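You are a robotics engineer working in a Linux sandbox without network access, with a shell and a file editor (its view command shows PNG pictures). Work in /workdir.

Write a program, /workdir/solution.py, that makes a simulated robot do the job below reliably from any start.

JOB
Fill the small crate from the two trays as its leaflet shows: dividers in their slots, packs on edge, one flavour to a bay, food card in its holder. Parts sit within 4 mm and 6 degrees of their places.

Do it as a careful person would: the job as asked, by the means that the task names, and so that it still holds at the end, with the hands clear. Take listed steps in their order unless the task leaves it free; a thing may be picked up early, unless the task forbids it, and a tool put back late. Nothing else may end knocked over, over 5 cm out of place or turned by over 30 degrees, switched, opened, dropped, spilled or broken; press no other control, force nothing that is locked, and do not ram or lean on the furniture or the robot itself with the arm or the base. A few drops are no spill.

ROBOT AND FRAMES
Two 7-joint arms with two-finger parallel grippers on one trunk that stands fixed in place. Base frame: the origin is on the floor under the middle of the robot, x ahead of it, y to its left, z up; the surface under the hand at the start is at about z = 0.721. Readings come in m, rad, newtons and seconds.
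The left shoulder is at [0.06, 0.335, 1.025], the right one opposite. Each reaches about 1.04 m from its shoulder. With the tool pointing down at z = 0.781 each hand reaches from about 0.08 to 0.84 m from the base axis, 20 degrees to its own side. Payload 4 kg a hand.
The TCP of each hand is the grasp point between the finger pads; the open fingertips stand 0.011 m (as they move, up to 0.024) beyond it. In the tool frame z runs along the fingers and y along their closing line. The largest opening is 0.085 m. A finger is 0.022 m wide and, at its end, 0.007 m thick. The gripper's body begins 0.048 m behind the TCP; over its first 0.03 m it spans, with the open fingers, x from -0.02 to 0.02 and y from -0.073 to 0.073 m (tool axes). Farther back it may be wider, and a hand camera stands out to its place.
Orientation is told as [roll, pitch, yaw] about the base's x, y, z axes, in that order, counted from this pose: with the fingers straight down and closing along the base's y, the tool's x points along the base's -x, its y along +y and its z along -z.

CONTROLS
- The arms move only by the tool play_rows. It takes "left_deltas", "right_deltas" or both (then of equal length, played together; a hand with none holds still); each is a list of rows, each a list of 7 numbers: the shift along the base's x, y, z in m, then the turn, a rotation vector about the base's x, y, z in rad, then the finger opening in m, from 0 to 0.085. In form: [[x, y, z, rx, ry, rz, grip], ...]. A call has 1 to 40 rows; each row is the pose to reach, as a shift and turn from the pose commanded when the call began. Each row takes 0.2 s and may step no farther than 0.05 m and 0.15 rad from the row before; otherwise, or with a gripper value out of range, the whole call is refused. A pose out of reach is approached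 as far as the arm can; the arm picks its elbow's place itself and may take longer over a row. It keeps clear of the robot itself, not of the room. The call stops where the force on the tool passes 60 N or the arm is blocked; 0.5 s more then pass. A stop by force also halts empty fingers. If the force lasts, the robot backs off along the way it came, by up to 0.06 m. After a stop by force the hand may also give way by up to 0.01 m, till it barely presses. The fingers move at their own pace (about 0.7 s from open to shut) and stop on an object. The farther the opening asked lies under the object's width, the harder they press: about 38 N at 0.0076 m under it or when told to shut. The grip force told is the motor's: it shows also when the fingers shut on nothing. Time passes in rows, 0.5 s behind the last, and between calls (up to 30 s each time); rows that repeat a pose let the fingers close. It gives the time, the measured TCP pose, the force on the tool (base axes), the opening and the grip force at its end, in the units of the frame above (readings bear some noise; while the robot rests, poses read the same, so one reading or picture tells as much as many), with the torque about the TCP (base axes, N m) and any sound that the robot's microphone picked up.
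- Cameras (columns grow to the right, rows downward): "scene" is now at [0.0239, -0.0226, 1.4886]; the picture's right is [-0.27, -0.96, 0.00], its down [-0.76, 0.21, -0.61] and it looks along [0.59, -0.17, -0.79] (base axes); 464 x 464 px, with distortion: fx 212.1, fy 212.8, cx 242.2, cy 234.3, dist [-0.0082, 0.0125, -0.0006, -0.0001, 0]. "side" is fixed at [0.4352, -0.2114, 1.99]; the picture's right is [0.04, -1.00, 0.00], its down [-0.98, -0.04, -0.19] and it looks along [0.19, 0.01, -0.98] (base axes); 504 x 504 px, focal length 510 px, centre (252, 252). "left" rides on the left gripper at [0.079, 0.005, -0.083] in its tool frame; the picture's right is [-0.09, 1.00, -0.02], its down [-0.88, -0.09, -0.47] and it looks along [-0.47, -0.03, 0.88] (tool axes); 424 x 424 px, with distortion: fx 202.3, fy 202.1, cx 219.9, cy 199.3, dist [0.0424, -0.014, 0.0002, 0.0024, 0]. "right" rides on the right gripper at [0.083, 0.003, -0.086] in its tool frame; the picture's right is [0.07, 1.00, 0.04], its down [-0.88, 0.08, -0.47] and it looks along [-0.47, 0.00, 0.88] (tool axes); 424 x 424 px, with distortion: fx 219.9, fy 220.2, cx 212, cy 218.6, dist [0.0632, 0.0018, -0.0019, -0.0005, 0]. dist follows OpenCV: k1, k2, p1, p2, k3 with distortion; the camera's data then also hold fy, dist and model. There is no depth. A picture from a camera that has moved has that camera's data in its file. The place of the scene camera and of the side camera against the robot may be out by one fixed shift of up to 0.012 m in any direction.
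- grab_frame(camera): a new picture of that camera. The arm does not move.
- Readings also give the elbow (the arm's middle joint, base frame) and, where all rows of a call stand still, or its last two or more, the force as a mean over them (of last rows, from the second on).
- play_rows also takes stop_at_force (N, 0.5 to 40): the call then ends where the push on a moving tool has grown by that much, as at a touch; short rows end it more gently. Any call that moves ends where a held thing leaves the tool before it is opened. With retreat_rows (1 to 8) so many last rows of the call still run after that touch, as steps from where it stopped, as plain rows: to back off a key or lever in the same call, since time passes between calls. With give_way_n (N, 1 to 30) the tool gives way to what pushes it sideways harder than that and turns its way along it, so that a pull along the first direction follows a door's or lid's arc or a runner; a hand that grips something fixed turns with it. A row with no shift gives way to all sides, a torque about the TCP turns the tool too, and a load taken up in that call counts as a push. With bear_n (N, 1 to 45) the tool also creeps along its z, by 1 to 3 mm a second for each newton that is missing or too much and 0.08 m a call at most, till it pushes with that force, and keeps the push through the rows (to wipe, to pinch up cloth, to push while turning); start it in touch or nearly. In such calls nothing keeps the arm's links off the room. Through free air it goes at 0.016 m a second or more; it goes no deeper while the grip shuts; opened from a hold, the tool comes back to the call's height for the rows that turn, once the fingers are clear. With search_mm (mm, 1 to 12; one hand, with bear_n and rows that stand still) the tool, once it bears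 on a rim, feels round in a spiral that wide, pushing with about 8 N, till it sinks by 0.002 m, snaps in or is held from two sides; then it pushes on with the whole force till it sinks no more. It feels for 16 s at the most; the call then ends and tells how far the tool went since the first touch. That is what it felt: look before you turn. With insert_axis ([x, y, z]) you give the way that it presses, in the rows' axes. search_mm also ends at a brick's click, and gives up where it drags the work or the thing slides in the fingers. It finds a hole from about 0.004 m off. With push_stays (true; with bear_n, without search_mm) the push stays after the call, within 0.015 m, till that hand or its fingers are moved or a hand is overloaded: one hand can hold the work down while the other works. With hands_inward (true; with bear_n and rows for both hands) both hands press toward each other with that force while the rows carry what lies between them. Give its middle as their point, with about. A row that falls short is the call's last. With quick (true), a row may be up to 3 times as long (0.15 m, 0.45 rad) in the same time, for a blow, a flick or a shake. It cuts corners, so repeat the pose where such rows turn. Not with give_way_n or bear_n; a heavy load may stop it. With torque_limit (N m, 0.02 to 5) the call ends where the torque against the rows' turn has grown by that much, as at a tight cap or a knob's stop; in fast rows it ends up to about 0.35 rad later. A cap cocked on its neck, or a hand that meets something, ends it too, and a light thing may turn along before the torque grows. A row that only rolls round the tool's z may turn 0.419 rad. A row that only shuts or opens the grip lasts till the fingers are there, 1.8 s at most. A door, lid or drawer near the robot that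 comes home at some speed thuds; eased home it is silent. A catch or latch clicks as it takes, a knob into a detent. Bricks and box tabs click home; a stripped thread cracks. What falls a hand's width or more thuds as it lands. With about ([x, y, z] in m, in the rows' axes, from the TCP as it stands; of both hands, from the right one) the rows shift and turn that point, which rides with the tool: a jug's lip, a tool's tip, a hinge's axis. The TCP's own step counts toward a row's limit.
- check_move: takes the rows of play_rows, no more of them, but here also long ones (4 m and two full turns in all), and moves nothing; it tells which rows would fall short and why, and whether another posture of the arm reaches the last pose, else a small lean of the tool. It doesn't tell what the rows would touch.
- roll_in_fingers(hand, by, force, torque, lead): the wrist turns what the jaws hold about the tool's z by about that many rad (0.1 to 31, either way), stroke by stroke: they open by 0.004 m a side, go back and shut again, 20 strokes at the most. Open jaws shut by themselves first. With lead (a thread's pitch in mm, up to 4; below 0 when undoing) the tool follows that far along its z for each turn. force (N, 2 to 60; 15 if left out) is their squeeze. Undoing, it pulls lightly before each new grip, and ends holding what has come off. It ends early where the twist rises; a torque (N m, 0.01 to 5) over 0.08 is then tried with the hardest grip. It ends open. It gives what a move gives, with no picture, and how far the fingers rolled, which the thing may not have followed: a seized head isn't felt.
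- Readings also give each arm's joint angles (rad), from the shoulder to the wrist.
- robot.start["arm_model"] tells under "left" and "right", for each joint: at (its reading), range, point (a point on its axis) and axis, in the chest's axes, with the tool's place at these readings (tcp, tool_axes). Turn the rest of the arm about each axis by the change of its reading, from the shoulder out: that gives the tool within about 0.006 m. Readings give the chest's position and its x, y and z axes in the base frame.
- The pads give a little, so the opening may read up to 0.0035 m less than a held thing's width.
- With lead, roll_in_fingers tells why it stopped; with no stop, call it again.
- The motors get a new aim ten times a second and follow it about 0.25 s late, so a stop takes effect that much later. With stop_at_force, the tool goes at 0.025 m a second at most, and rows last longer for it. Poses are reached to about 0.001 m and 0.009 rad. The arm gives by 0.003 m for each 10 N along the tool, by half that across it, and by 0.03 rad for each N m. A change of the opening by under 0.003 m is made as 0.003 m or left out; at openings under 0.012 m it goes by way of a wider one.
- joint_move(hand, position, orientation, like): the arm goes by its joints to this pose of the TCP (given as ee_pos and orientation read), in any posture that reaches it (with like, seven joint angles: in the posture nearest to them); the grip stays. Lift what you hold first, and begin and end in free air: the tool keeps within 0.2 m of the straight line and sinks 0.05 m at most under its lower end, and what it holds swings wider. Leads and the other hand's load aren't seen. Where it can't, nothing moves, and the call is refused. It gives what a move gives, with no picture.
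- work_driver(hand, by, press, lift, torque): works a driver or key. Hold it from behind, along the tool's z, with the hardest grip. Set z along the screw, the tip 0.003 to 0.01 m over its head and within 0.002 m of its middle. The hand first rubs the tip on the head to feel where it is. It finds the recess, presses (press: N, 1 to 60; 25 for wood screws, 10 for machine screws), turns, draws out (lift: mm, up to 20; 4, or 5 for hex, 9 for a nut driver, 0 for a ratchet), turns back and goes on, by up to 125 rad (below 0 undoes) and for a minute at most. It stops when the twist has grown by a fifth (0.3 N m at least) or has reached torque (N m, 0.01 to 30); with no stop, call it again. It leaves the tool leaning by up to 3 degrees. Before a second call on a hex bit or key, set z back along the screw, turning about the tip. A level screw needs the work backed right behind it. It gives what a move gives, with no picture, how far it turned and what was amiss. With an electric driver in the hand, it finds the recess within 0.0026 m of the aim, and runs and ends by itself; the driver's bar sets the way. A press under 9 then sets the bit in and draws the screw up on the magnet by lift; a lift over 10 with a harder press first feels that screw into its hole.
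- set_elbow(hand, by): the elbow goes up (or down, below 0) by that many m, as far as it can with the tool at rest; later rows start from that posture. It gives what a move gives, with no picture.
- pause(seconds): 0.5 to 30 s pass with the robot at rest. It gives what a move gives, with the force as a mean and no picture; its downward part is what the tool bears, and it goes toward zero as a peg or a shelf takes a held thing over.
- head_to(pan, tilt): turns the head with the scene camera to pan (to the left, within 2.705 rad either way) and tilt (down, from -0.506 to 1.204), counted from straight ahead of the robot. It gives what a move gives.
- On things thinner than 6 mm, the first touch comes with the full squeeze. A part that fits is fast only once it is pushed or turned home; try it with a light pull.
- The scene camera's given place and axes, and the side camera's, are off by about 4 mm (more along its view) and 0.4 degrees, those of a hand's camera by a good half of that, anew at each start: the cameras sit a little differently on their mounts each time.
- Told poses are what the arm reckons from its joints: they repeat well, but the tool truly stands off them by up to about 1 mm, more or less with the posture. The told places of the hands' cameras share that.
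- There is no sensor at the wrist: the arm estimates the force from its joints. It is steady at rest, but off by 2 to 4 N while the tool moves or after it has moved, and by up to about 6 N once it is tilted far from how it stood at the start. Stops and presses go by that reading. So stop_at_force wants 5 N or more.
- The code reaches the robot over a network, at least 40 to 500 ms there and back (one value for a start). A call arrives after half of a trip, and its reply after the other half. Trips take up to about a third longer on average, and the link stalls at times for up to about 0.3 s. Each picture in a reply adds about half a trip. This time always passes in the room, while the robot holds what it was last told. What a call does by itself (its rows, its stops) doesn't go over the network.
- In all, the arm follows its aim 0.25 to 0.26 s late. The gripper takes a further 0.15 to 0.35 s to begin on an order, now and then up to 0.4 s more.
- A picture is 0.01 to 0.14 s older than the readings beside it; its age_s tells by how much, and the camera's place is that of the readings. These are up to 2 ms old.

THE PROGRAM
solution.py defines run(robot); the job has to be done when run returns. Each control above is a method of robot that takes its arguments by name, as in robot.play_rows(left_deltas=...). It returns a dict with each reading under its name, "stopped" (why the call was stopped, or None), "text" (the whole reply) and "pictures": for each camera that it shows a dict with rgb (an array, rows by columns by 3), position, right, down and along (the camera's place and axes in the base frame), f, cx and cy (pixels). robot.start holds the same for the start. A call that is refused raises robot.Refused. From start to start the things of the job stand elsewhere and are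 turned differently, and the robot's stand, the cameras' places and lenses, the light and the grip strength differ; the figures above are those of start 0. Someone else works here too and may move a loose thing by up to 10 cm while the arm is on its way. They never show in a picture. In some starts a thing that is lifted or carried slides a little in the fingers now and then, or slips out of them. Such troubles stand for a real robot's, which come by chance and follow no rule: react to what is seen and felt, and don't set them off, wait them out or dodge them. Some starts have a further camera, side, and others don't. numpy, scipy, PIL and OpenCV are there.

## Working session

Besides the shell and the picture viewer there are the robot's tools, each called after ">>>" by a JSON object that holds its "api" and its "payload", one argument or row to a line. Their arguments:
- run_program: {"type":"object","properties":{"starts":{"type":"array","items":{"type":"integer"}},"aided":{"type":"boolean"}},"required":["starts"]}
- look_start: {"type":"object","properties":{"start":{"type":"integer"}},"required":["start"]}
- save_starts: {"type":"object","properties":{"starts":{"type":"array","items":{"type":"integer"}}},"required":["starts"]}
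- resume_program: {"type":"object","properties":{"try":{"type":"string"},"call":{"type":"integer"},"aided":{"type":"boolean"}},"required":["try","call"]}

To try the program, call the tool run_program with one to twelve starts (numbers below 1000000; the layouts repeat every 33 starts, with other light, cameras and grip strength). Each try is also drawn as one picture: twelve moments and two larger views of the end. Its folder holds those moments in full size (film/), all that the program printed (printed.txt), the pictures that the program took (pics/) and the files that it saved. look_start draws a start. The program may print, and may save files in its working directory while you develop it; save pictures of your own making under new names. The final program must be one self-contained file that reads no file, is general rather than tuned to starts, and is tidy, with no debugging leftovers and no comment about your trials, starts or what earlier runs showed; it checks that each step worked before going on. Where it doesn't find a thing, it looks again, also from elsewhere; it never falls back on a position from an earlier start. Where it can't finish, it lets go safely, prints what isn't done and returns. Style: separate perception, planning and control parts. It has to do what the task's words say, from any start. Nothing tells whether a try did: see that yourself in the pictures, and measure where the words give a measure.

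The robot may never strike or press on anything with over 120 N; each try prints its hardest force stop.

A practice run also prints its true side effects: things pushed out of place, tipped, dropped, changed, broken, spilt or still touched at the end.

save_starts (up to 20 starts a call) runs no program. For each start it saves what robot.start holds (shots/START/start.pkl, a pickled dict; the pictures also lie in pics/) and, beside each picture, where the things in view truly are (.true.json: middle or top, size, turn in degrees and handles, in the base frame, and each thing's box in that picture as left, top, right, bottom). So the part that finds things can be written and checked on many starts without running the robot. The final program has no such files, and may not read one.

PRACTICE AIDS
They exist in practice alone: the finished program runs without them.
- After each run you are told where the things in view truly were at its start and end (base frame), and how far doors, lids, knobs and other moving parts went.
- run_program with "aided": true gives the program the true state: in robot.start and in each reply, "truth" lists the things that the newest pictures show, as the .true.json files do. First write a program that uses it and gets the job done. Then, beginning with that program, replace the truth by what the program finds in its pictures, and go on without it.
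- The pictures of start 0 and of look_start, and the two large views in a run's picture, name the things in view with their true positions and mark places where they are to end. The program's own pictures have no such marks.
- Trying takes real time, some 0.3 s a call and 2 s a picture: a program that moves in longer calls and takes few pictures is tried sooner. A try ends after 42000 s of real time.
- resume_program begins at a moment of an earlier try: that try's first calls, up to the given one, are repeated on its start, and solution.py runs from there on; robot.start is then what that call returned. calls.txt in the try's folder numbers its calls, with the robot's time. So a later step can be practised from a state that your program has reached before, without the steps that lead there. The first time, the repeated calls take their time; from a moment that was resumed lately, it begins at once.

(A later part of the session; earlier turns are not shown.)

```bash
cd /workdir && cat src/4_reach.py src/5_plan.py src/6_control.py
```

```text
# ======================================================================================
# Planning: reach and views
# ======================================================================================

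def wrist_of(hand):
    return hand[:3, 3] + hand[:3, 2] * HAND_LENGTH


def reachable(arm, hand, crate=None, margin=0.006):
    """Whether the arm, elbow up, holds this hand pose within its joints' ranges."""
    wrist = wrist_of(hand)
    line = wrist - SHOULDERS[arm]
    length = np.linalg.norm(line)
    if not 0.30 < length < UPPER_ARM + FOREARM - margin:
        return False
    if crate is not None and not inside_workspace(apply(np.linalg.inv(crate), wrist)):
        return False
    line = line / length
    up = np.array([0, 0, 1.0]) - line * line[2]
    along = (UPPER_ARM ** 2 - FOREARM ** 2 + length ** 2) / (2 * length)
    rise = np.sqrt(max(UPPER_ARM ** 2 - along ** 2, 0))
    forearm = (line * (length - along) - up / np.linalg.norm(up) * rise) / FOREARM
    x, y, z = forearm @ hand[:3, :3]
    bend, roll = np.arccos(np.clip(-z, -1, 1)), np.arctan2(y, x)
    return 20 * DEG < bend < 110 * DEG and abs(roll) < 140 * DEG


def inside_workspace(point):
    """The room over the rack, the trays and the crate, for a wrist (crate's frame)."""
    return point[0] < 0.14 and -0.50 < point[1] < 0.62


def view_pose(arm, target, heading, standoff, lean, crate):
    """A hand pose whose camera sees the target, tipped no more than the arm's reach asks."""
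    away = (target - SHOULDERS[arm]) * (1, 1, 0)
    axis = np.cross(away / np.linalg.norm(away), (0, 0, 1))
    for tip in np.arange(0, 56, 2) * DEG:
        hand = pose(target, heading, lean=lean)
        hand[:3, :3] = Rotation.from_rotvec(axis * tip).as_matrix() @ hand[:3, :3]
        hand = hand @ pose((-0.04, 0, standoff))
        hand[2, 3] = max(hand[2, 3], target[2] + 0.06)
        if reachable(arm, hand, crate, margin=0.015):
            return hand
    return None


def sighting_poses(arm, hover, picture, crate):
    """Hand poses level with the hovering one that show a long and a short side of the rim.

    The picture tells what the gripper and its load hide. The nearest poses come first.
    """
    points = apply(crate, grid(np.linspace(-0.12, 0, 7), span(0.2, 0.02))).reshape(-1, 3)
    for shift in sorted((points - hover[:3, 3]) * (1, 1, 0), key=np.linalg.norm):
        hand = shifted(hover, shift)
        if (reachable(arm, hand, margin=0.002)
                and RIM.in_view(picture, picture.hand @ relative(hand, crate)).min() >= 52):
            yield hand


def parking_pose(arm):
    """Out of the other arm's way, with the upper arm well off the upright, where it may flip."""
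    return pose((0.35, SHOULDERS[arm][1] * 1.5, 1.0), lean=-15 * DEG)


# ======================================================================================
# Planning: grasps and routes
# ======================================================================================

@dataclass(eq=False)
class Carrier:
    """The crate, a tray, or the footing of a single divider or card."""
    frame: np.ndarray
    is_tray: bool = False
    spots: list = field(default_factory=list)

    def add(self, local, shape, **contents):
        self.spots.append(Spot(self, local, shape, **contents))
        return self.spots[-1]


@dataclass(eq=False)
class Spot:
    """Somewhere for a part to stand, with the kind of part that it holds and that it wants."""
    carrier: Carrier
    local: np.ndarray
    shape: Shape
    holds: str = None
    wants: str = None
    name: str = None
    nearer: "Spot" = None

    @property
    def top(self):
        return self.carrier.frame @ self.local


# For a pack that stands far off, the hand comes in tipped by `side`, tips the pack over its near
# foot by `tilt` and grips it with `twist` left between the two. `flip` turns the hand round.
Way = namedtuple("Way", "flip side tilt twist")
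Stations = namedtuple("Stations", "above astride gripping drawn lifted")
Transfer = namedtuple("Transfer", "source target arm lean pick place cost")

CLEARANCE = 0.015
HOVER = 0.04
DRAW = TRAY_RIB + 0.009


def in_hand(shape, lean):
    """The pose of a gripped part in the hand's frame."""
    return np.linalg.inv(pose((0, 0, -shape.grip_depth), lean=lean))


def stations(top, shape, lean, way, crate):
    """The hand poses for taking the part up from this pose, or for setting it down there."""
    top = top @ pose(heading=way.flip)
    half = (0, 0, -shape.grip_depth / 2)
    foot = np.array([0, -np.sign(way.side) * shape.thickness / 2, -shape.height])
    tipped = top @ pose(foot, side=way.tilt) @ pose(-foot)
    astride = top @ pose(half, side=way.side) @ pose(half, lean=lean)
    gripping = tipped @ pose(half, side=way.twist) @ pose(half, lean=lean)
    above = shifted(astride, (top @ pose(side=way.side))[:3, 2] * (HOVER + shape.grip_depth))
    drawn = shifted(gripping, tipped[:3, 2] * DRAW)
    rise = crate[2, 3] + RIM_HEIGHT + CLEARANCE + shape.height - top[2, 3] - DRAW
    along = (top @ pose(side=way.tilt + way.twist))[:3, 2]
    return Stations(above, astride, gripping, drawn, shifted(drawn, along * rise / along[2]))


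class Planner:
    """Finds the transfers that bring a part to its place, by way of free spots if need be."""

    LEANS = np.arange(0, 46, 5) * DEG

    # The most side, tilt and twist, in degrees, for setting down and for taking up.
    UPRIGHT, INTO_TRAY = (0, 0, 0), (4, 4, 0)
    HEMMED_IN, FREE_TO_TIP, STANDING_FREE = (8, 4, 2), (28, 11, 12), (22, 0, 16)

    def __init__(self, crate):
        self.crate = crate
        self.way = cache(self._way)
        self.transfer = cache(self._transfer)

    def _way(self, spot, arm, lean, limits):
        """The cost and the least tipped way to reach the spot."""
        most_side, most_tilt, most_twist = limits
        options = []
        for flip in (0, np.pi):
            across = (spot.top @ pose(heading=flip))[:3, 1]
            unit = np.sign(across @ (spot.top[:3, 3] - SHOULDERS[arm])) * DEG

            def reaches(which, *degrees):
                way = Way(flip, *(unit * np.array(degrees)))
                return all(reachable(arm, hand, self.crate) for hand in
                           stations(spot.top, spot.shape, lean, way, self.crate)[which])

            grips = [(min(tip, most_tilt), max(tip - most_tilt, 0))
                     for tip in range(most_tilt + most_twist + 1)]
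            grip = next((g for g in grips if reaches(slice(2, 5), sum(g), *g)), None)
            side = grip and next((side for side in range(sum(grip), most_side + 1)
                                  if reaches(slice(2), side, *grip)), None)
            if side is not None:
                options.append((0.1 * (side + grip[0]) + 0.6 * grip[1],
                                Way(flip, *(unit * np.array([side, *grip])))))
        return min(options, default=None)

    def _transfer(self, source, target, free_to_tip):
        if source.carrier.is_tray:
            limits = self.FREE_TO_TIP if free_to_tip else self.HEMMED_IN
        else:
            limits = self.STANDING_FREE if source.shape is PACK else self.UPRIGHT
        options = []
        for arm, lean in product(SHOULDERS, self.LEANS[self.LEANS >= source.shape.least_lean]):
            place = self.way(target, arm, lean,
                             self.INTO_TRAY if target.carrier.is_tray else self.UPRIGHT)
            pick = place and self.way(source, arm, lean, limits)
            if pick:
                stretch = sum(np.linalg.norm(spot.top[:3, 3] - SHOULDERS[arm])
                              for spot in (source, target))
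                cost = 3 + pick[0] + 2 * place[0] + 2.5 * lean ** 2 + stretch
                options.append(Transfer(source, target, arm, lean, pick[1], place[1], cost))
        return min(options, key=lambda option: option.cost, default=None)

    def route(self, target, stock, stands, most=5):
        """The cheapest transfers that fill the target from the stock; None if there are none.

        Free spots of the stock may be refilled; on the stands only the wanted part may rest.
        """
        spots = stock + stands
        queue, known, order = [(0, 0, tuple(spot.holds for spot in spots), [])], set(), 0
        while queue:
            cost, _, state, route = heappop(queue)
            if route and route[-1].target is target:
                return route
            if state in known or len(route) == most:
                continue
            known.add(state)
            holds = dict(zip(spots, state))
            for source, goal in self._moves(holds, target):
                step = self.transfer(source, goal, holds.get(source.nearer) is None)
                if step:
                    after, order = {**holds, source: None, goal: holds[source]}, order + 1
                    heappush(queue, (cost + step.cost, order,
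                                     tuple(after[spot] for spot in spots), route + [step]))
        return None

    @staticmethod
    def _moves(holds, target):
        """The wanted parts may go anywhere; those in their way go to free slots of a tray."""
        free = [spot for spot, kind in holds.items() if kind is None and spot.shape is PACK]
        for source in [spot for spot, kind in holds.items() if kind == target.wants]:
            yield from ((source, goal) for goal in [target] + free * (source.shape is PACK))
            while holds.get(source.nearer) is not None:
                source = source.nearer
                yield from ((source, goal) for goal in free if goal.carrier.is_tray)


def lay_out(crate):
    """The parts' places in the leaflet's order, and the middles of the bays as stands."""
    divider_top, pack_top = CRATE_FLOOR + DIVIDER.height, CRATE_FLOOR + PACK.height
    places = [crate.add(pose((0, y, divider_top)), DIVIDER, wants=DIVIDER.name,
                        name=f"divider {number}") for number, y in enumerate(SLOTS_Y, 1)]
    places += [crate.add(pose((0, y + (2 - number) * BAY_PITCH, pack_top)), PACK, wants=flavour,
                         name=f"{flavour} pack {number}")
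               for flavour, y in zip(FLAVOURS, BAYS_Y) for number in (1, 2, 3)]
    places.append(crate.add(pose((HOLDER_X, 0, HOLDER_TOP), np.pi / 2), CARD, wants=CARD.name,
                            name=CARD.name))
    return places, [crate.add(pose((0, y, pack_top)), PACK) for y in BAYS_Y]


# ======================================================================================
# Control
# ======================================================================================

class Trouble(Exception):
    """A step did not work; the message says what was seen or felt."""


class Slip(Trouble):
    """The held part has left the fingers."""


class Arm:
    """One arm with its gripper and camera, moved by hand poses."""

    TOOL = pose((0, 0, TIP_BEYOND_TCP)) @ np.diag([1.0, -1, -1, 1])
    DOWN = np.diag([-1.0, 1, -1])
    PLAIN_POSTURE = [0.0, 0.4, 0.0, 1.5, 0.0, 1.4, 0.0]
    SHORT = "out of reach"

    def __init__(self, robot, name):
        self.robot, self.name = robot, name
        self.reply, self.stopped = robot.start, ""
        self.opening = min(self.width, WIDE_OPEN)
        self.mount, self.white = np.zeros(6), np.ones(3)
        self._take_bearings()

    def _take_bearings(self):
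        """Take the measured pose for the commanded one, and the heading from the wrist's joint."""
        self.aim, self.free_moves = self.hand, 1
        model = self.robot.start["arm_model"][self.name]
        by_joint = -np.sign(np.dot(model["axis"][6], model["tool_axes"][2])) * self.joints[6]
        self.heading = by_joint + wrap(heading_of(self.hand) - by_joint)

    @property
    def joints(self):
        return self.reply[f"{self.name}_joint angles"]

    @property
    def width(self):
        return self.reply[f"{self.name}_gripper_width"]

    @property
    def squeeze(self):
        return self.reply[f"{self.name}_grasp_force"]

    @property
    def hand(self):
        """The measured hand pose."""
        tool = pose(self.reply[f"{self.name}_ee_pos"])
        turn = Rotation.from_euler("xyz", self.reply[f"{self.name}_orientation"])
        tool[:3, :3] = turn.as_matrix() @ self.DOWN
        return tool @ np.linalg.inv(self.TOOL)

    def look(self):
        data = self.robot.grab_frame(camera=self.name)["pictures"][self.name]
        return Picture(data, self.hand, self.width, self.mount, self.white)

    def _path(self, start, heading, target, step):
        """Poses on the way: the wrist goes straight, so it stays within reach."""
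        first = np.r_[heading, angles_of(start)[1:]]
        last = angles_of(target)
        sweep = np.linalg.norm(last - first)
        length = distance(start, target) + 0.05 * sweep
        count = int(np.ceil(max(length / step, sweep / (3 * step), 1)))
        shares = np.arange(1, count + 1) / count
        if step > 0.012:
            speeds = np.r_[0.4, np.ones(count), 0.4]
            shares = np.cumsum(speeds) / speeds.sum()
        path = []
        for share in shares:
            wrist = wrist_of(start) + (wrist_of(target) - wrist_of(start)) * share
            hand = pose(wrist, *(first + (last - first) * share)) @ pose((0, 0, -HAND_LENGTH))
            hand[2, 3] = start[2, 3] + (target[2, 3] - start[2, 3]) * share
            path.append(hand)
        return path

    def _aim_after_stop(self, path):
        """The commanded pose: on the path where the robot says so, else where the hand is."""
        hand = self.hand
        if "on the row's line" not in self.stopped:
            return hand
        return min((between(first, second, share) for first, second in zip(path, path[1:])
                    for share in np.linspace(0, 1, 21)),
                   key=lambda aim: np.hypot(distance(aim, hand),
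                                            0.05 * np.linalg.norm(turn_between(aim, hand))))

    def _mend_aim(self):
        """After a stop the commanded pose is only roughly known; each free move tells it better."""
        self.free_moves += 1
        self.aim = between(self.aim, self.hand, max(1 / self.free_moves, 0.1))

    def _play(self, path, **options):
        """Play the poses; False where the hand was stopped or fell short."""
        for first in range(0, len(path), 40):
            chunk, start = path[first:first + 40], self.aim
            rows = [[*map(float, (hand @ self.TOOL - start @ self.TOOL)[:3, 3]),
                     *map(float, turn_between(start, hand)), float(self.opening)]
                    for hand in chunk]
            try:
                self.reply = self.robot.play_rows(**{f"{self.name}_deltas": rows}, **options)
            except self.robot.Refused as refusal:
                self.stopped = f"refused: {refusal}"
                return False
            self.stopped = self.reply["stopped"] or (
                self.SHORT if self.SHORT in self.reply["text"] else "")
            self.aim = self._aim_after_stop([start] + chunk) if self.stopped else chunk[-1]
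            for hand in chunk + [self.aim]:
                self.heading += wrap(heading_of(hand) - self.heading)
            if self.stopped:
                self.free_moves = 0
                return False
        return True

    def move(self, *targets, opening=None, step=0.036, **options):
        """Go through the hand poses; False where the hand did not get to the last one."""
        if opening is not None:
            self.opening = opening
        path, start, heading = [], self.aim, self.heading
        for target in targets:
            path += self._path(start, heading, target, step)
            start, heading = target, heading_of(target)
        arrived = self._play(path + path[-1:], **options)
        if arrived and not options:
            self._mend_aim()
        return arrived

    def set_opening(self, opening):
        self.opening = opening
        return self._play([self.aim] * 5)

    def open_afresh(self, opening):
        """Open from shut: the fingers move by whole millimetres from where they last stopped."""
        return self.set_opening(0.0) and self.set_opening(opening)

    def travel(self, target, height, opening=None):
        """Go to the pose, crossing over at this height at least."""
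        corners = [at_height(hand, height) for hand in (self.aim, target)
                   if hand[2, 3] < height - 0.004]
        return self.move(*corners, target, opening=opening)

    def withdraw(self, height):
        """Rise to this height in the plane of the finger pads."""
        hand = self.aim
        up = np.array([0, 0, 1]) - hand[:3, 1] * hand[2, 1]
        return self.move(shifted(hand, up / up[2] * max(height - hand[2, 3], 0)), step=0.012)

    def park(self, height):
        """Go to the parking pose, and there unwind the shoulder if it has swung far round."""
        home = parking_pose(self.name)
        if distance(self.hand, home) > 0.01:
            self.travel(home, height)
        if self.stopped in ("", self.SHORT) and (abs(self.joints[0]) > 1.6 or self.joints[1] < 0):
            self.withdraw(home[2, 3])
            tool = home @ self.TOOL
            turn = Rotation.from_matrix(tool[:3, :3] @ self.DOWN).as_euler("xyz")
            with suppress(self.robot.Refused):
                self.reply = self.robot.joint_move(hand=self.name, position=tool[:3, 3].tolist(),
                                                   orientation=turn.tolist(), like=self.PLAIN_POSTURE)
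                self._take_bearings()


class Arms:
    """Both arms; one works while the other waits out of the way."""

    def __init__(self, robot):
        self.arms = {name: Arm(robot, name) for name in SHOULDERS}
        self.height = TABLE_GUESS + 0.16
        self.working = None

    def working_first(self):
        return sorted(self.arms, key=lambda name: name != self.working)

    def use(self, name):
        self.park(*(other for other in self.arms if other != name))
        self.working = name
        return self.arms[name]

    def park(self, *names):
        for name in names or self.arms:
            self.arms[name].park(self.height)
```

```bash
cd /workdir && cat src/7_survey.py src/8_job.py
```

```text
# ======================================================================================
# Keeping track of the work
# ======================================================================================

# Views for the left arm, mirrored for the right: the x and y aimed at in the crate's frame, the
# heading, the height of the fingertips over the rim and the lean, with angles in degrees.
CRATE_VIEWS = ((0, 0.03, 0, 0.16, 0), (0, 0.10, 0, 0.10, 25), (0, 0.10, 55, 0.08, 0),
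               (0, 0.10, -45, 0.09, 0), (0, 0.08, -90, 0.14, 20), (0, 0.12, -90, 0.10, -10))
RACK_VIEWS = ((-0.125, 0.04, -90, 0.09, 0), (-0.255, 0.04, -90, 0.09, 0), (-0.19, 0.06, 0, 0.11, 0))
TRAY_VIEWS = ((-0.10, 0.36, -90, 0.17, 0), (0.02, 0.37, -90, 0.15, 0))
SIDES = {"left": 1, "right": -1}

# Each further look for a thing is taken from other places and searches farther round.
Look = namedtuple("Look", "shift reach turn levels")
LOOKS = (Look((0, 0, 0), 0.0, 0.0, (0, TRAY_RIB)),
         Look((0.04, 0.06, 0.02), 0.10, 16 * DEG, (0, TRAY_RIB)),
         Look((-0.05, -0.06, 0.02), 0.10, 16 * DEG, (0, TRAY_RIB, 0.008, -0.008)))


def restock(known, packs):
    """A tray with these packs, which keeps the free slots of the known one."""
    slots = [pack.top for pack in packs]
    if known and packs:
        def misfit(motion):
            agreed = sum(spot.holds == pack.flavour and distance(motion @ spot.top, pack.top) < 0.012
                         for spot, pack in product(known.spots, packs))
            return distance(motion @ known.frame, known.frame) - agreed

        motion = min((rigid_fit([spot.top], slots[:1]) for spot in known.spots), key=misfit)
        slots += [motion @ spot.top for spot in known.spots
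                  if all(distance(motion @ spot.top, pack.top) > 0.025 for pack in packs)]
    elif known:
        slots = [spot.top for spot in known.spots]
    order = sorted(range(len(slots)), key=lambda index: slots[index][0, 3])
    tray = Carrier(slots[order[len(order) // 2]], is_tray=True)
    for index in order:
        tray.add(relative(tray.frame, slots[index]), PACK,
                 holds=packs[index].flavour if index < len(packs) else None,
                 nearer=tray.spots[-1] if tray.spots else None)
    return tray


def alone(top, shape, kind):
    """The spot of a part that stands by itself."""
    return Carrier(top).add(np.eye(4), shape, holds=kind)


def misplacement(top, place):
    """How far a part stands off its place, as a share of what the job allows."""
    turn = np.linalg.norm(turn_between(facing(top, place.top), place.top))
    return max(distance(top, place.top) / ALLOWED_SHIFT, turn / ALLOWED_TURN)


class Bench:
    """Where the crate and the parts are, kept up to date by the cameras."""

    def __init__(self, robot, arms):
        self.robot, self.arms = robot, arms
        self.crate = Carrier(pose((WORK_AHEAD, 0, TABLE_GUESS)))
        self.places, self.stands = lay_out(self.crate)
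        self.trays, self.racked, self.strays = {}, [], []
        self.layout = None

    @property
    def stock(self):
        """The trays' slots, full or free, and the parts that stand by themselves."""
        return ([spot for tray in self.trays.values() for spot in tray.spots]
                + [spot for spot in self.racked + self.strays if spot.holds])

    def knows_every_part(self):
        spots = self.places + self.stands + self.stock
        return sum(spot.holds is not None for spot in spots) == len(self.places)

    def wanted(self, shape):
        """The kinds of the parts of this shape that the crate's places still want."""
        return [place.wants for place in self.places if place.shape is shape and not place.holds]

    def views(self, name, table, frame):
        """Pictures by one hand from those views of the table that it reaches."""
        side, pictures = SIDES[name], []
        for x, y, heading, standoff, lean in table:
            hand = view_pose(name, apply(frame, (x, y * side, RIM_HEIGHT)),
                             heading_of(frame) + heading * side * DEG, standoff, lean * DEG, frame)
            if hand is not None:
                arm = self.arms.use(name)
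                arm.travel(hand, self.arms.height, WIDE_OPEN)
                pictures.append(arm.look())
        return pictures

    def survey(self, doubtful=None):
        """Look at everything, and see whether the doubtful place has got its part."""
        pictures = self.find_crate()
        if doubtful:
            doubtful.holds = doubtful.wants if self.inspect(doubtful, pictures[-1:]) else None
        self.strays = [alone(top, DIVIDER, DIVIDER.name) for top in self.stray_dividers(pictures)]
        count = len(self.wanted(DIVIDER) + self.wanted(CARD)) - len(self.strays)
        self.racked = self.seek(RACK_VIEWS, self.racked_parts, count)
        packs = self.stray_packs(pictures)
        count = len(self.wanted(PACK)) - len(packs)
        self.take_in_packs(packs + self.seek(TRAY_VIEWS, self.tray_packs, count))

    def spot_crate(self):
        """The crate's rough pose from the head, which turns if it does not see it."""
        guess = pose((WORK_AHEAD, 0, self.crate.frame[2, 3]))
        for head in (None, (0.0, 0.9), (0.5, 0.9), (-0.5, 0.9)):
            if head:
                self.robot.head_to(pan=head[0], tilt=head[1])
            scene = [Picture(self.robot.grab_frame(camera="scene")["pictures"]["scene"])]
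            crate, _ = search_crate(scene, guess, (0.25, 0.42), 40 * DEG, 0.016)
            crate, score = search_crate(scene, crate, (0.03, 0.03), 6 * DEG, 0.004)
            if score > 0.45:
                return crate
        raise Trouble("the small crate is not to be seen")

    def find_crate(self):
        """Fit the crate and calibrate the hands' cameras on its rim; gives the pictures."""
        for look, enough in zip(LOOKS, (0.75, 0.65, 0.5)):
            self.arms.park()
            crate = self.spot_crate()
            groups = [self.views(name, CRATE_VIEWS, shifted(crate, look.shift)) for name in SIDES]
            pictures = sum(groups, [])
            if not all(groups):
                continue
            crate, _ = search_crate(pictures, crate, (0.04, 0.032), 4 * DEG, 0.004,
                                    span(0.02, 0.004))
            crate, mounts, share = RIM.calibrate(groups, crate)
            if share > enough:
                break
        else:
            raise Trouble("the hands' cameras do not show the crate's rim")
        self.crate.frame = crate
        self.layout = crate if self.layout is None else at_height(self.layout, crate[2, 3])
        self.arms.height = crate[2, 3] + RIM_HEIGHT + 0.04
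        for arm, mount, group in zip(self.arms.arms.values(), mounts, groups):
            arm.mount, arm.white = mount, white_of(group)
            for picture in group:
                picture.white = arm.white
        return pictures

    def seek(self, table, find, count):
        """What a finder sees from the table's views, looking again while it is short of count."""
        found = []
        for look in LOOKS:
            if len(found) < count:
                pictures = {name: self.views(name, table, shifted(self.layout, look.shift))
                            for name in self.arms.working_first()}
                found = max(found, find(pictures, look), key=len)
        return found

    def over_crate(self, top):
        return not apart(top, self.crate.frame, RIM_OUTER)

    def is_placed(self, top, shape):
        return any(distance(top, place.top) < 0.012 for place in self.places
                   if place.holds and place.shape is shape)

    def stray_dividers(self, pictures):
        """Poses of the dividers that two pictures show in the crate but not in their slots."""
        if not self.wanted(DIVIDER):
            return []
        level = raised(self.crate.frame, CRATE_FLOOR + DIVIDER.height)
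        found = [pair for picture in pictures
                 if abs(heading_of(relative(level, picture.hand))) < 20 * DEG
                 for pair in find_dividers_across(picture, level)]
        return [top for _, top in keep_best(found, DIVIDER_GAPS) if not self.is_placed(top, DIVIDER)
                and sum(distance(top, other) < 0.005 for _, other in found) > 1]

    def stray_packs(self, pictures):
        """The packs that stand in the crate but not in their places, each paired with no tray."""
        level = raised(self.crate.frame, CRATE_FLOOR + PACK.height)
        return [(fit_pack(pictures, top, flavour, ON_THE_LEVEL), None) for _, top, flavour
                in find_packs(pictures, level, (0.03, RIM_INNER[1] - 0.008), 10 * DEG)
                if not self.is_placed(top, PACK)]

    def racked_parts(self, pictures, look):
        """The spots of the card and the dividers that wait in front of the crate."""
        spots = []
        for shape in filter(self.wanted, (CARD, DIVIDER)):
            level = self.layout @ pose((-0.195, 0, shape.rest_top), np.pi / 2)
            found = find_thin_parts(sum(pictures.values(), []), level,
                                    np.add((0.16, 0.07), look.reach), 9 * DEG + look.turn, shape)
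            least = 0.38 if shape is CARD else 0.27
            tops = [top for score, top in found if score > least and not self.over_crate(top)
                    and all(apart(top, spot.top, (0.1, 0.006)) for spot in spots)]
            spots += [alone(top, shape, shape.name) for top in tops[:len(self.wanted(shape))]]
        return spots

    def tray_packs(self, pictures, look):
        """The packs beside the crate, each with its tray; one too high or too low is in none."""
        packs = []
        for name, side in SIDES.items():
            level = self.layout @ pose((-0.06, 0.36 * side, PACK.rest_top), np.pi / 2)
            found = [pack for height in look.levels for pack in find_packs(
                pictures[name], raised(level, height), np.add((0.11, 0.22), look.reach),
                16 * DEG + look.turn) if not self.over_crate(pack.top)]
            for _, top, flavour in keep_best(found, PACK_GAPS):
                if abs((top - level)[2, 3]) > 0.001:
                    top = fit_pack(pictures[name], top, flavour, AT_ANY_HEIGHT).top
                tray = name if abs((top - level)[2, 3]) < 0.005 else None
                if tray:
                    top = at_height(top, level[2, 3])
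                packs.append((fit_pack(pictures[name], top, flavour, ON_THE_LEVEL), tray))
        return packs

    def take_in_packs(self, packs):
        """Note the (pack, tray) pairs; of more than the crate wants, the most plainly seen."""
        wanted, kept = self.wanted(PACK), {tray: [] for tray in (None, *SIDES)}
        for pack, tray in sorted(packs, key=lambda pair: -pair[0].score):
            if pack.flavour in wanted:
                wanted.remove(pack.flavour)
                kept[tray].append(pack)
        self.strays += [alone(pack.top, PACK, pack.flavour) for pack in kept[None]]
        self.trays = {name: restock(self.trays.get(name), kept[name])
                      for name in SIDES if kept[name] or name in self.trays}

    def follow_crate(self, picture, guess=None):
        """Refit the crate to a hand's picture; False unless it shows a long and a short side."""
        guess = self.crate.frame if guess is None else guess
        for windows in ((2, 2), (6, 3, 2)):
            crate = RIM.fit(picture, guess, windows)
            if (RIM.support(picture, crate) >= (30, 22)).all():
                self.crate.frame = crate
                return True
        return False

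    def regain_crate(self, picture):
        """Find the crate in a hand's picture after it has been moved."""
        crate, _ = search_crate([picture], self.crate.frame, (0.12, 0.12), 24 * DEG, 0.008)
        crate, _ = search_crate([picture], crate, (0.012, 0.012), 3 * DEG, 0.003)
        return self.follow_crate(picture, crate)

    @staticmethod
    def follow_tray(picture, tray):
        """Refit a tray to the packs in a hand's picture, and give those packs' own poses."""
        seen = {}
        for _, top, flavour in find_packs([picture], tray.frame, (0.025, 0.19), 4 * DEG):
            for spot in tray.spots:
                if spot.holds == flavour and abs(relative(spot.top, top)[1, 3]) < 0.016:
                    top = fit_pack([picture], top, flavour, ON_THE_LEVEL).top
                    seen[spot] = facing(top, spot.top)
        if seen:
            tray.frame = rigid_fit([spot.top for spot in seen], seen.values()) @ tray.frame
        return seen

    def locate(self, picture, spot):
        """The pose of the part at this spot, or None where the picture does not show it."""
        if spot.carrier.is_tray:
            return self.follow_tray(picture, spot.carrier).get(spot)
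        if spot.shape is not PACK:
            found = find_strips([picture], spot.top, (0, 0.007), 2.4 * DEG, spot.shape,
                                0.4 if spot.wants else 0.25)
            return found[0][1] if found else None
        for _, top, flavour in find_packs([picture], spot.top, (0.012, 0.011), 4 * DEG):
            if flavour == (spot.holds or spot.wants):
                return fit_pack([picture], top, flavour, ON_THE_LEVEL).top
        return None

    def sightings(self, place, pictures):
        """The last of the pictures, then new ones of a place in the crate, which join them."""
        yield from pictures[-1:]
        x, y = place.local[:2, 3]
        along = -np.degrees(heading_of(place.local))
        for name in sorted(SIDES, key=lambda name: -SIDES[name] * place.top[1, 3]):
            for aside, lean in ((0.0, 0), (-0.02, 20)):
                view = (x, y * SIDES[name] + aside, along, 0.07, lean)
                for picture in self.views(name, [view], self.crate.frame):
                    pictures.append(picture)
                    yield picture

    def inspect(self, place, pictures):
        """Whether the right part sits in this place; in doubt it is seen from several sides."""
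        shares = []
        for picture in self.sightings(place, pictures):
            self.follow_crate(picture)
            top = self.locate(picture, place)
            if top is not None:
                shares.append(misplacement(top, place))
                if np.median(shares) < 0.75:
                    break
        return bool(shares) and np.median(shares) < 1


# ======================================================================================
# Control: taking and setting down
# ======================================================================================

Openings = namedtuple("Openings", "astride gripping releasing")
OPENINGS = {DIVIDER: Openings(0.016, [0.0], 0.014), CARD: Openings(0.016, [0.0], 0.014),
            PACK: Openings(0.030, [0.01915, 0.01815, 0.01715], 0.026)}
TOUCH, FIRM_TOUCH, SAFE_SQUEEZE = 8, 10, 4
LEFT_THE_TOOL = "left the tool"
NUDGES = (0.0, 0.0013, -0.0013, 0.0026, -0.0026)


class Handler:
    """Carries out one transfer, checking each step by camera, force and finger opening."""

    def __init__(self, bench, transfer):
        self.bench, self.transfer = bench, transfer
        self.arm = bench.arms.use(transfer.arm)
        self.shape, self.kind = transfer.source.shape, transfer.source.holds
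        self.openings = OPENINGS[self.shape]
        self.grasp = in_hand(self.shape, transfer.lean)
        self.held = self.origin = None

    def carry_out(self):
        try:
            self.put(self.take())
        except Trouble:
            self.let_go()
            raise

    def stations(self, top, way):
        return stations(top, self.shape, self.transfer.lean, way, self.bench.crate.frame)

    def over_target(self):
        """The stations at the target, given how the part sits in the fingers."""
        correction = self.grasp @ np.linalg.inv(self.held)
        return Stations(*(hand @ correction for hand in
                          self.stations(self.transfer.target.top, self.transfer.place)))

    def grips_part(self):
        thickness = self.shape.thickness
        return self.arm.squeeze > 1.5 and 0.7 * thickness - 0.0004 < self.arm.width < thickness + 0.003

    def need(self, worked, doing):
        """Raise Slip if the held part has gone, else Trouble if the move did not work."""
        if self.held is not None and (LEFT_THE_TOOL in self.arm.stopped or not self.grips_part()):
            self.held = None
            raise Slip(f"the {self.shape.name} slipped out while {doing}")
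        if not worked:
            raise Trouble(f"{doing}: {self.arm.stopped}")

    def tip(self, hand):
        """Tip a pack with the open fingers; that it swings free between them is no harm."""
        for _ in range(3):
            if self.arm.move(hand, step=0.003, stop_at_force=FIRM_TOUCH):
                return
            self.need(LEFT_THE_TOOL in self.arm.stopped, "tipping a pack")

    def grip(self):
        """Close the fingers, and afresh a little farther where the squeeze is too weak.

        A pack is soft, and fingers that stop short of the opening asked drive on with full force.
        So its openings lie just over whole millimetres, which the fingers do reach.
        """
        arm, astride = self.arm, self.arm.opening
        for opening in self.openings.gripping:
            if arm.opening != astride:
                arm.set_opening(astride)
            if arm.set_opening(opening) and arm.squeeze > SAFE_SQUEEZE:
                break
        if not self.grips_part():
            raise Trouble(f"the fingers did not close on the {self.shape.name}")

    def take(self):
        """Look at the part, grip it and lift it clear; gives the picture."""
        arm, source, way = self.arm, self.transfer.source, self.transfer.pick
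        self.need(arm.travel(self.stations(source.top, way).above, self.bench.arms.height)
                  and arm.open_afresh(self.openings.astride + 0.013 * abs(way.side)),
                  "going to a part")
        picture = arm.look()
        top = self.bench.locate(picture, source)
        if top is None:
            raise Trouble(f"the {self.shape.name} is not to be seen where it stood")
        self.origin = at = self.stations(top, way)
        self.need(arm.move(at.above, at.astride, step=0.005, stop_at_force=FIRM_TOUCH),
                  "reaching down")
        if way.tilt or way.side != way.twist:
            self.tip(at.gripping)
        self.grip()
        self.held = self.grasp
        self.need(arm.move(at.drawn, at.lifted, step=0.012), "lifting")
        source.holds = None
        return picture

    def sight_target(self, outlook):
        """Carry the part near its target and refit the target's carrier; gives the picture."""
        arm, bench, carrier = self.arm, self.bench, self.transfer.target.carrier
        tried = []
        for _ in range(4):
            hand = self.over_target().lifted
            if not carrier.is_tray:
                hands = sighting_poses(arm.name, hand, outlook, carrier.frame)
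                hand = next((hand for hand in hands
                             if all(distance(hand, other) > 0.035 for other in tried)), hand)
            self.need(arm.move(hand), "carrying")
            picture = arm.look()
            beyond = picture.past(self.held, self.shape)
            if carrier.is_tray:
                bench.follow_tray(beyond, carrier)
            if carrier.is_tray or bench.follow_crate(beyond):
                return picture
            tried = [] if bench.regain_crate(beyond) else tried + [hand]
        raise Trouble("the crate's rim is not to be seen")

    def measure_held(self, picture):
        """See how the part sits in the fingers. A pack keeps its pose unless it has slid."""
        top = picture.hand @ self.held
        if self.shape is PACK:
            score, seen, _ = fit_pack([picture], top, self.kind, IN_THE_FINGERS)
            if score < 0.8 * PLAINLY_SEEN:
                raise Trouble("the pack sits askew in the fingers")
            if distance(seen, top) > 0.003 or np.linalg.norm(turn_between(top, seen)) > 2 * DEG:
                self.held = relative(picture.hand, seen)
        else:
            shifts = span(0.022, 0.00025)
            shift = shifts[strip_end_costs(picture, top, self.shape, shifts).argmin()]
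            if abs(shift) > 0.02:
                raise Trouble(f"the {self.shape.name} is gripped far off its middle")
            self.held = self.held @ pose((shift, 0, 0))

    def thread_divider(self):
        """Bring the divider's foot under the rim askew, where its ends have room, and square it."""
        arm, target = self.arm, self.transfer.target

        def hand(foot_height, skew):
            top = raised(target.top, foot_height - CRATE_FLOOR)
            return top @ pose(heading=self.transfer.place.flip + skew) @ np.linalg.inv(self.held)

        over, under = RIM_HEIGHT + CLEARANCE, RIM_HEIGHT - 0.009
        skew = min((18 * DEG, -18 * DEG), key=lambda skew: np.linalg.norm(
            wrist_of(hand(over, skew)) - SHOULDERS[arm.name]))
        self.need(arm.move(hand(over, skew)), "carrying")
        self.need(arm.move(hand(under, skew), hand(under, 0), step=0.01, stop_at_force=TOUCH),
                  "bringing a divider in")

    def release_height(self):
        """How far over its rest a pack is let go, so that the fingers clear what stands by."""
        target = self.transfer.target
        if target.wants not in FLAVOURS:
            return 0.002 if self.shape is PACK else 0.0
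        by_wall = abs(target.local[1, 3]) > RIM_INNER[1] - BAY_PITCH
        corner = FINGER_WIDTH / 2 * np.sin(self.transfer.lean) - np.linalg.inv(self.held)[2, 3]
        return corner + 0.002 + by_wall * (RIM_HEIGHT - target.local[2, 3])

    def lower(self, down):
        """Lower the part to its seat; where it lands on an edge, try a little to either side."""
        arm, seat = self.arm, down @ self.held
        slack = 0.007 if self.shape is PACK else self.shape.grip_depth
        for nudge in NUDGES:
            down = seat @ pose((0, nudge, 0)) @ np.linalg.inv(self.held)
            if nudge:
                clear = raised(arm.hand, 0.007)
                self.need(arm.move(clear, at_height(down, clear[2, 3]), step=0.005), "lowering")
            arm.move(down, step=0.005, stop_at_force=TOUCH)
            self.need(arm.stopped != arm.SHORT, "lowering")
            if self.shape is PACK:
                self.measure_held(arm.look())
            if (arm.hand @ self.held - seat)[2, 3] < slack:
                return
        raise Trouble(f"the {self.shape.name} does not go down into its seat")

    def put(self, outlook):
        """Set the held part into the target and see that it stands there."""
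        arm, bench, target = self.arm, self.bench, self.transfer.target
        self.measure_held(self.sight_target(outlook.past(self.held, self.shape)))
        if self.shape is DIVIDER:
            self.thread_divider()
        else:
            self.need(arm.move(self.over_target().lifted), "carrying")
        self.lower(raised(self.over_target().gripping, self.release_height()))
        arm.set_opening(self.openings.releasing if target.wants else self.openings.astride)
        target.holds, self.held = self.kind, None
        self.need(arm.withdraw(target.top[2, 3] + HOVER + 0.02), "drawing the hand back")
        picture = arm.look()
        if not (bench.inspect(target, [picture]) if target.wants
                else bench.locate(picture, target) is not None):
            target.holds = None
            raise Trouble(f"the {self.shape.name} is not to be seen where it was set down")

    def let_go(self):
        """Set a held part back where it came from, then open the fingers and draw them clear."""
        arm, at = self.arm, self.origin
        if self.held is not None:
            high = raised(at.lifted, 0.03)
            arm.withdraw(high[2, 3])
            arm.move(high if reachable(arm.name, high) else at.lifted)
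            arm.move(at.lifted, at.drawn, at.gripping, step=0.005, stop_at_force=FIRM_TOUCH)
        arm.set_opening(max(arm.opening, self.openings.astride))
        arm.withdraw(self.bench.arms.height)


# ======================================================================================
# The job
# ======================================================================================

ATTEMPTS = 4
MOST_LEFT_OUT = 3


def fill(bench, place):
    """Plan and carry out the transfers that fill a place, with a stray part if there is one."""
    stands = bench.stands[FLAVOURS.index(place.wants) + 1:] if place.shape is PACK else []
    stock = bench.stock
    if any(stray.holds == place.wants for stray in bench.strays):
        stock = [spot for spot in stock if spot.holds != place.wants or spot in bench.strays]
    route = Planner(bench.crate.frame).route(place, stock, stands)
    if route is None:
        raise Trouble("no such part is seen within reach")
    for transfer in route:
        Handler(bench, transfer).carry_out()


def fill_crate(bench):
    """Fill the places in the leaflet's order, looking everything over anew after trouble."""
    bench.survey()
    left_out = 0
    for place in bench.places:
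        for _ in range(ATTEMPTS):
            try:
                if not place.holds:
                    fill(bench, place)
            except Trouble as trouble:
                print(f"{place.name}: {trouble}")
                if not (isinstance(trouble, Slip) and bench.knows_every_part()):
                    bench.survey(doubtful=place)
        left_out += not place.holds
        if left_out == MOST_LEFT_OUT:
            raise Trouble("too many parts could not be placed")


def look_over(bench):
    """See that the card and the packs still sit right; the packs now hide the dividers."""
    pictures = []
    for place in reversed(bench.places):
        if place.holds and place.shape is not DIVIDER and not bench.inspect(place, pictures):
            place.holds = None


def run(robot):
    arms = Arms(robot)
    bench = Bench(robot, arms)
    try:
        fill_crate(bench)
        look_over(bench)
    except (Trouble, robot.Refused) as trouble:
        print(f"Stopped: {trouble}")
    arms.park()
    undone = [place.name for place in bench.places if not place.holds]
    print(f"Not in place: {', '.join(undone)}." if undone else "The crate is filled.")
```

```bash
cd /workdir && cat mk.sh dev/d.py dev/spy.py dev/vv.py dev/n.sh dev/p1.py; ls shots | wc -l; ls shots | tr '\n' ' '; ls; ls runs 2>/dev/null | tail -15
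```

```text
#!/bin/sh
cd /workdir; cat src/*.py > solution.py
[ "$1" = final ] || { cat dev/spy.py; echo "_DONE=${1:-0}"; } >> solution.py
python -c "import solution" && wc -l solution.py
import sys,pickle,time,glob,os; sys.path.insert(0,'.')
exec(''.join(open(f).read() for f in sorted(glob.glob('src/*.py'))))
from mont import mont
np.set_printoptions(precision=2,suppress=True,linewidth=170)
def mk(d):
    p=Picture.__new__(Picture); p.__dict__.update(d); p.rgb=p.rgb.astype(np.float32); p.clear=p.clear.astype(np.float32); p.white=d['tone'][0] if 'tone' in d else d['white']; return p
def un(p):
    d={k:v for k,v in p.__dict__.items() if k!='grey'}; d['rgb']=d['rgb'].astype(np.uint8); d['clear']=d['clear'].astype(np.uint8); return d
def show(im,g=0.7): return (np.clip(im/255.,0,1)**g*255).astype(np.uint8)[:,:,::-1].copy()
def surveys():
    for f in sorted(glob.glob('v/cal_*.pkl')):
        crate,out,T=pickle.load(open(f,'rb')); yield f[6:-4],crate,[(t,mk(d)) for t,d in out],T
def top(t):
    h={'card divider':.031,'food card':.035}.get(t['name'],.044)
    return pose(np.array(t['centre'])+[0,0,h],t['yaw']*DEG)

import json
def truth(s):
    th={}
    for c in ['scene','side','left','right']:
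        try:
            for t in json.load(open(f'shots/{s}/pics/000_{c}.true.json'))['things']:
                th[(t['name'],tuple(t['centre']))]=t
        except FileNotFoundError: pass
    return list(th.values())
def true_crate(T):
    cr=[t for t in T if 'small' in t['name']][0]
    return pose(np.array(cr['centre'])-[0,0,.05],wrap(cr['yaw']+90,180)*DEG)@pose((.004,0,0))
def load(run):
    L=sum((pickle.load(open(f,'rb')) for f in sorted(glob.glob(f'runs/{run}/log*.pkl'))),[])
    for d in L:
        q=d['p']; q['clear']=np.unpackbits(q['clear']).reshape(q['rgb'].shape[:2]); d['p']=mk(q)
    return L
def calibrated(L):
    for h in SIDES:
        last=[d['p'] for d in L if d['arm']==h and d['tag']]
        if last:
            m=relative(last[0].told,last[0].camera)
            for d in L:
                if d['arm']==h and not d['tag']: d['p'].camera=d['p'].told@m; d['p'].white=last[0].white
    return L
def load(run,parts=None):
    F=sorted(glob.glob(f'runs/{run}/log*.pkl'))
    L=sum((pickle.load(open(f,'rb')) for f in (F if parts is None else F[:parts])),[])
    for d in L:
        q=d['p']; q['clear']=np.unpackbits(q['clear']).reshape(q['rgb'].shape[:2]); d['p']=mk(q)
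    return L


# ---- development logging ----
import pickle as _pk, traceback as _tb, time as _time
_LOG=[]; _STATE={}
def _un(p):
    d={k:v for k,v in p.__dict__.items() if k!='grey'}; d['rgb']=d['rgb'].astype(np.uint8); d['clear']=np.packbits(d['clear']>.5); return d
def _v(m): return '%.1f %.1f %.1f|%.1f %.1f %.1f'%(*(m[:3,3]*1e3),*(angles_of(m)/DEG))
def _note(*a): _STATE['f'].write(' '.join(str(x) for x in a)+'\n'); _STATE['f'].flush()
def _ttop(t):
    h={'card divider':.031,'food card':.035}.get(t['name'],.044)
    return pose(np.array(t['centre'])+[0,0,h],t['yaw']*DEG)
def _true(top):
    T=[t for t in _STATE.get('truth') or [] if 'crate' not in t['name']]
    if not T: return ''
    t=min(T,key=lambda t:distance(_ttop(t),top))
    if distance(_ttop(t),top)>.02: return ''
    return ' TRUE %s %s t%s'%(t['name'][:4],_v(relative(top,facing(_ttop(t),top))),t.get('tilt'))
class _Spy:
    def __init__(s,r): s._r=r; s.start=r.start; s.Refused=r.Refused; s.n=0
    def __getattr__(s,k):
        f=getattr(s._r,k)
        def g(**kw):
            r=f(**kw); s.n+=1; _STATE['call']=s.n
            if 'time' in r: _STATE['time']=r['time']
            if r.get('truth'): _STATE['truth']=r['truth']
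            if k=='joint_move': _note('  JOINT_MOVE',s.n,kw['hand'],r['stopped'],r[kw['hand']+'_joint angles'])
            if k=='play_rows':
                _STATE.setdefault('J',[]).append(r['left_joint angles']+r['right_joint angles'])
                h='left' if 'left_deltas' in kw else 'right'
                odd=[l for l in r['text'].split('\n') if any(w in l for w in('reach','sound','thud','left the','slid'))]
                if r['stopped'] or odd: _note('  !',s.n,h,'t',r['time'],(r['stopped'] or '')[:75],[o[:90] for o in odd if o!=r['stopped']],r[h+'_contact_force'],'tip',(apply(np.linalg.inv(_STATE['bench'].crate.frame),r[h+'_ee_pos'])*1e3).round())
            return r
        return g
def _wrap(cls,name,after):
    f=getattr(cls,name)
    def g(self,*a,**k):
        r=f(self,*a,**k); after(self,r,*a,**k); return r
    setattr(cls,name,g)
def _look(self,p):
    b=_STATE.get('bench'); p.index=len(_LOG)
    _LOG.append(dict(p=_un(p),arm=self.name,time=_STATE.get('time'),call=_STATE['call'],truth=_STATE.get('truth'),crate=b.crate.frame.copy(),width=self.width,squeeze=self.squeeze,tag=_STATE.get('tag')))
_wrap(Arm,'look',_look)
def _bench(s,r,*a):
    _STATE.update(bench=s)
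    for p in s.places[:_DONE]: p.holds=p.wants
_wrap(Bench,'__init__',_bench)
_wrap(Rim,'calibrate',lambda s,r,*a:_note('calib share %.2f'%r[2]))
def _survey(s,r,*a,**k):
    _note('survey t',_STATE['time'],'crate',_v(s.crate.frame),*[np.r_[a.mount[:3]*1e3,a.mount[3:]/DEG].round(1) for a in s.arms.arms.values()])
    for sp in s.stock: _note('   ',sp.holds,_v(relative(s.crate.frame,sp.top)),_true(sp.top))
_wrap(Bench,'survey',_survey)
def _handler(s,r,b,t):
    _STATE['tag']=(t.source.holds,t.lean,t.source.top.copy(),t.target.top.copy())
    _note('T call',_STATE['call'],'t',_STATE['time'],t.source.holds,t.arm,'lean',round(t.lean/DEG),np.round(np.array(t.pick)/DEG),np.round(np.array(t.place)/DEG),(relative(b.crate.frame,t.source.top)[:2,3]*1e3).round(),'>',(relative(b.crate.frame,t.target.top)[:2,3]*1e3).round())
_wrap(Handler,'__init__',_handler)
def _flav(p,r,sp):
    k=sp.holds or sp.wants
    return ' s%.2f'%fit_pack([p],r,k,ON_THE_LEVEL).score if k in FLAVOURS else ''
def _locate(s,r,p,sp):
    _LOG[p.index].setdefault('spots',[]).append((sp.holds or sp.wants,sp.top.copy()))
    _note('  locate #%d'%p.index,sp.name or '','NONE' if r is None else _v(relative(sp.top,facing(r,sp.top)))+_flav(p,r,sp)+_true(r))
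_wrap(Bench,'locate',_locate)
_mh=Handler.measure_held
def _measure(s,p):
    x=''
    if s.shape is PACK:
        sc,t,_=fit_pack([p],p.hand@s.held,s.kind,IN_THE_FINGERS); x=_v(relative(p.hand@s.grasp,t))+' sc %.2f'%sc
    try: _mh(s,p)
    finally: _note('  held #%d'%p.index,x or _v(relative(s.grasp,s.held)),'w %.1f f %.0f'%(s.arm.width*1e3,s.arm.squeeze)+_true(s.arm.hand@s.grasp))
Handler.measure_held=_measure
_fc=Bench.follow_crate
def _follow(s,p,*a):
    c=s.crate.frame; r=_fc(s,p,*a); _note('  crate #%d'%p.index,r,_v(relative(c,s.crate.frame)),*RIM.support(p,s.crate.frame)); return r
Bench.follow_crate=_follow
def _moved(s,r,*t,**k):
    if r: _STATE.setdefault('err',[]).append((distance(s.hand,t[-1])*1e3,np.linalg.norm(turn_between(s.hand,t[-1]))/DEG,k.get('step',.036)))
_wrap(Arm,'move',_moved)
_wrap(Arm,'set_opening',lambda s,r,o:.017<o<.0195 and abs(o*1e3%1-.15)<.01 and _note('  grip %.1f: %.1f/%.1f'%(o*1e3,s.width*1e3,s.squeeze),'' if r else 'STOP'))
_print=print
def print(*a): _note('PRINT',*a); _print(*[str(x)[:110] for x in a])
_run=run
def run(robot):
    _STATE['f']=open('notes.txt','w'); _STATE['call']=0
    try: _run(_Spy(robot))
    except Exception: _note(_tb.format_exc()); _print(_tb.format_exc()[-200:])
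    e=np.array(_STATE['err']); J=np.array(_STATE['J']).reshape(-1,7); _note('joints',J.min(0).round(1),J.max(0).round(1))
    _note('end t',_STATE.get('time'),'cpu',_time.process_time(),'err',[(k,np.percentile(e[e[:,2]==k,:2],[50,100],axis=0).round(2).ravel().tolist()) for k in (.005,.036) if (e[:,2]==k).any()])
    for i in range(0,len(_LOG),50): _pk.dump(_LOG[i:i+50],open('log%02d.pkl'%(i//50),'wb'))
exec(open('dev/d.py').read())
def entry(run,i):
    d=pickle.load(open(f'runs/{run}/log{i//50:02d}.pkl','rb'))[i%50]
    q=d['p']; q['clear']=np.unpackbits(q['clear']).reshape(q['rgb'].shape[:2]); d['p']=mk(q); return d
def runname(r): return r if '_' in r else sorted(glob.glob(f'runs/*_start{r}/log00.pkl'))[-1][5:-10]
if sys.argv[0].endswith('vv.py'):
    s=float(sys.argv[2]); ims=[]
    for a in sys.argv[3:]:
        r,I=a.split(':')
        for i in I.split(','):
            im=cv2.resize(show(entry(runname(r),int(i))['p'].rgb,.8),None,fx=s,fy=s,interpolation=cv2.INTER_CUBIC); cv2.putText(im,r+':'+i,(3,14),0,.5,(0,255,255),1); ims.append(im)
    if os.path.exists('v/a.png'): os.remove('v/a.png')
    cv2.imwrite('v/a.png',mont(ims,int(sys.argv[1])))
#!/bin/sh
sed 's/|-\?0.0 -\?0.0 -\?0.0//; s/ 0.0 -0.0 t0//; s/\[ *-\?0\. *-\?0\. *-\?0\. *-\?0\.\]/./g; s/-0\.0\b/0/g; s/\b0\.0\b/0/g; s/stopped in //; s/the force on the tool changed by as much as[ a-z]*/FORCE/; s/the held thing left the tool; the commanded p[a-z]*/SLIP/; s/  */ /g'| cut -c1-150
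exec(open('dev/d.py').read())
def layout(s):
    T=truth(s); c=true_crate(T); crate=Carrier(c)
    P=sorted([t for t in T if 'pack' in t['name']],key=lambda t:relative(c,top(t))[0,3])
    L=[t for t in P if relative(c,top(t))[1,3]>0]; R=[t for t in P if relative(c,top(t))[1,3]<0]
    full={f[0]:f for f in FLAVOURS}; rng=np.random.default_rng(s)
    stock=[]
    def fr(t):
        f=top(t)@pose(heading=np.pi/2)
        return f if f[0,0]>0 else f@pose(heading=np.pi)
    fl,fr_=fr(L[0]),fr(R[0])
    k0=max(0,int(round((relative(c,fr_)[0,3]+.2)/.04))); fr_=fr_@pose((-.04*k0,0,0))
    kinds=[[None]*8,[None]*7]
    for kk,F,G in((kinds[0],fl,L),(kinds[1],fr_,R)):
        for t in G:
            k=int(round(relative(F,top(t))[0,3]/.04))
            if 0<=k<len(kk): kk[k]=full[t['name'][0]]
    rest=[f for f in FLAVOURS for _ in range(3-(kinds[0]+kinds[1]).count(f))]; rng.shuffle(rest)
    for kk,F in zip(kinds,(fl,fr_)):
        tr=Carrier(F,True); prev=None
        for k in range(len(kk)):
            prev=Spot(tr,pose((.04*k,0,0),np.pi/2),PACK,kk[k] or rest.pop(),nearer=prev); prev.tag='%s%d'%('LR'[F is fr_],k); stock.append(prev)
    for t in T:
        for w,sh in(('divider',DIVIDER),('food',CARD)):
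            if w in t['name']: sp=Spot(Carrier(top(t)),np.eye(4),sh,sh.name); sp.tag=w[0]; stock.append(sp)
    return crate,stock
for s in map(int,sys.argv[1:]) if len(sys.argv)>1 else range(33):
    crate,stock=layout(s); places,bays=lay_out(crate); pl=Planner(crate.frame); out=[]; t0=time.time(); n=0
    for i,b in enumerate(bays): b.tag='B%d'%i
    for i,p in enumerate(places):
        p.tag=p.wants[0]
        stands=bays[FLAVOURS.index(p.wants)+1:] if p.shape is PACK else []
        r=pl.route(p,stock,stands)
        if r is None: out.append('FAIL'+p.tag); continue
        for m in r:
            m.target.holds,m.source.holds=m.source.holds,None; n+=1
            if len(r)>1 or m.pick.side or m.lean>36*DEG or len(sys.argv)>1: out.append('%s>%s%s%d%s'%(m.source.tag,m.target.tag,m.arm[0],round(m.lean/DEG),'(%d,%d,%d)'%tuple(np.round(np.abs(m.pick[1:])/DEG)) if m.pick.side else '')+('[%d]'%round(abs(m.place.side)/DEG) if m.place.side else ''))
    print(s,n,'%.0fs'%(time.time()-t0),' '.join(out))
33
0 1 10 11 12 13 14 15 16 17 18 19 2 20 21 22 23 24 25 26 27 28 29 3 30 31 32 4 5 6 7 8 9 dev
lm.py
mk.sh
mont.py
pics
runs
shots
solution.py
src
start0
tr.py
up.py
v
046_start134
046_start137
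047_start118
047_start134
047_start137
048_start118
048_start120
048_start134
048_start137
048_start207
048_start222
048_start303
048_start308
048_start314
048_start325
```

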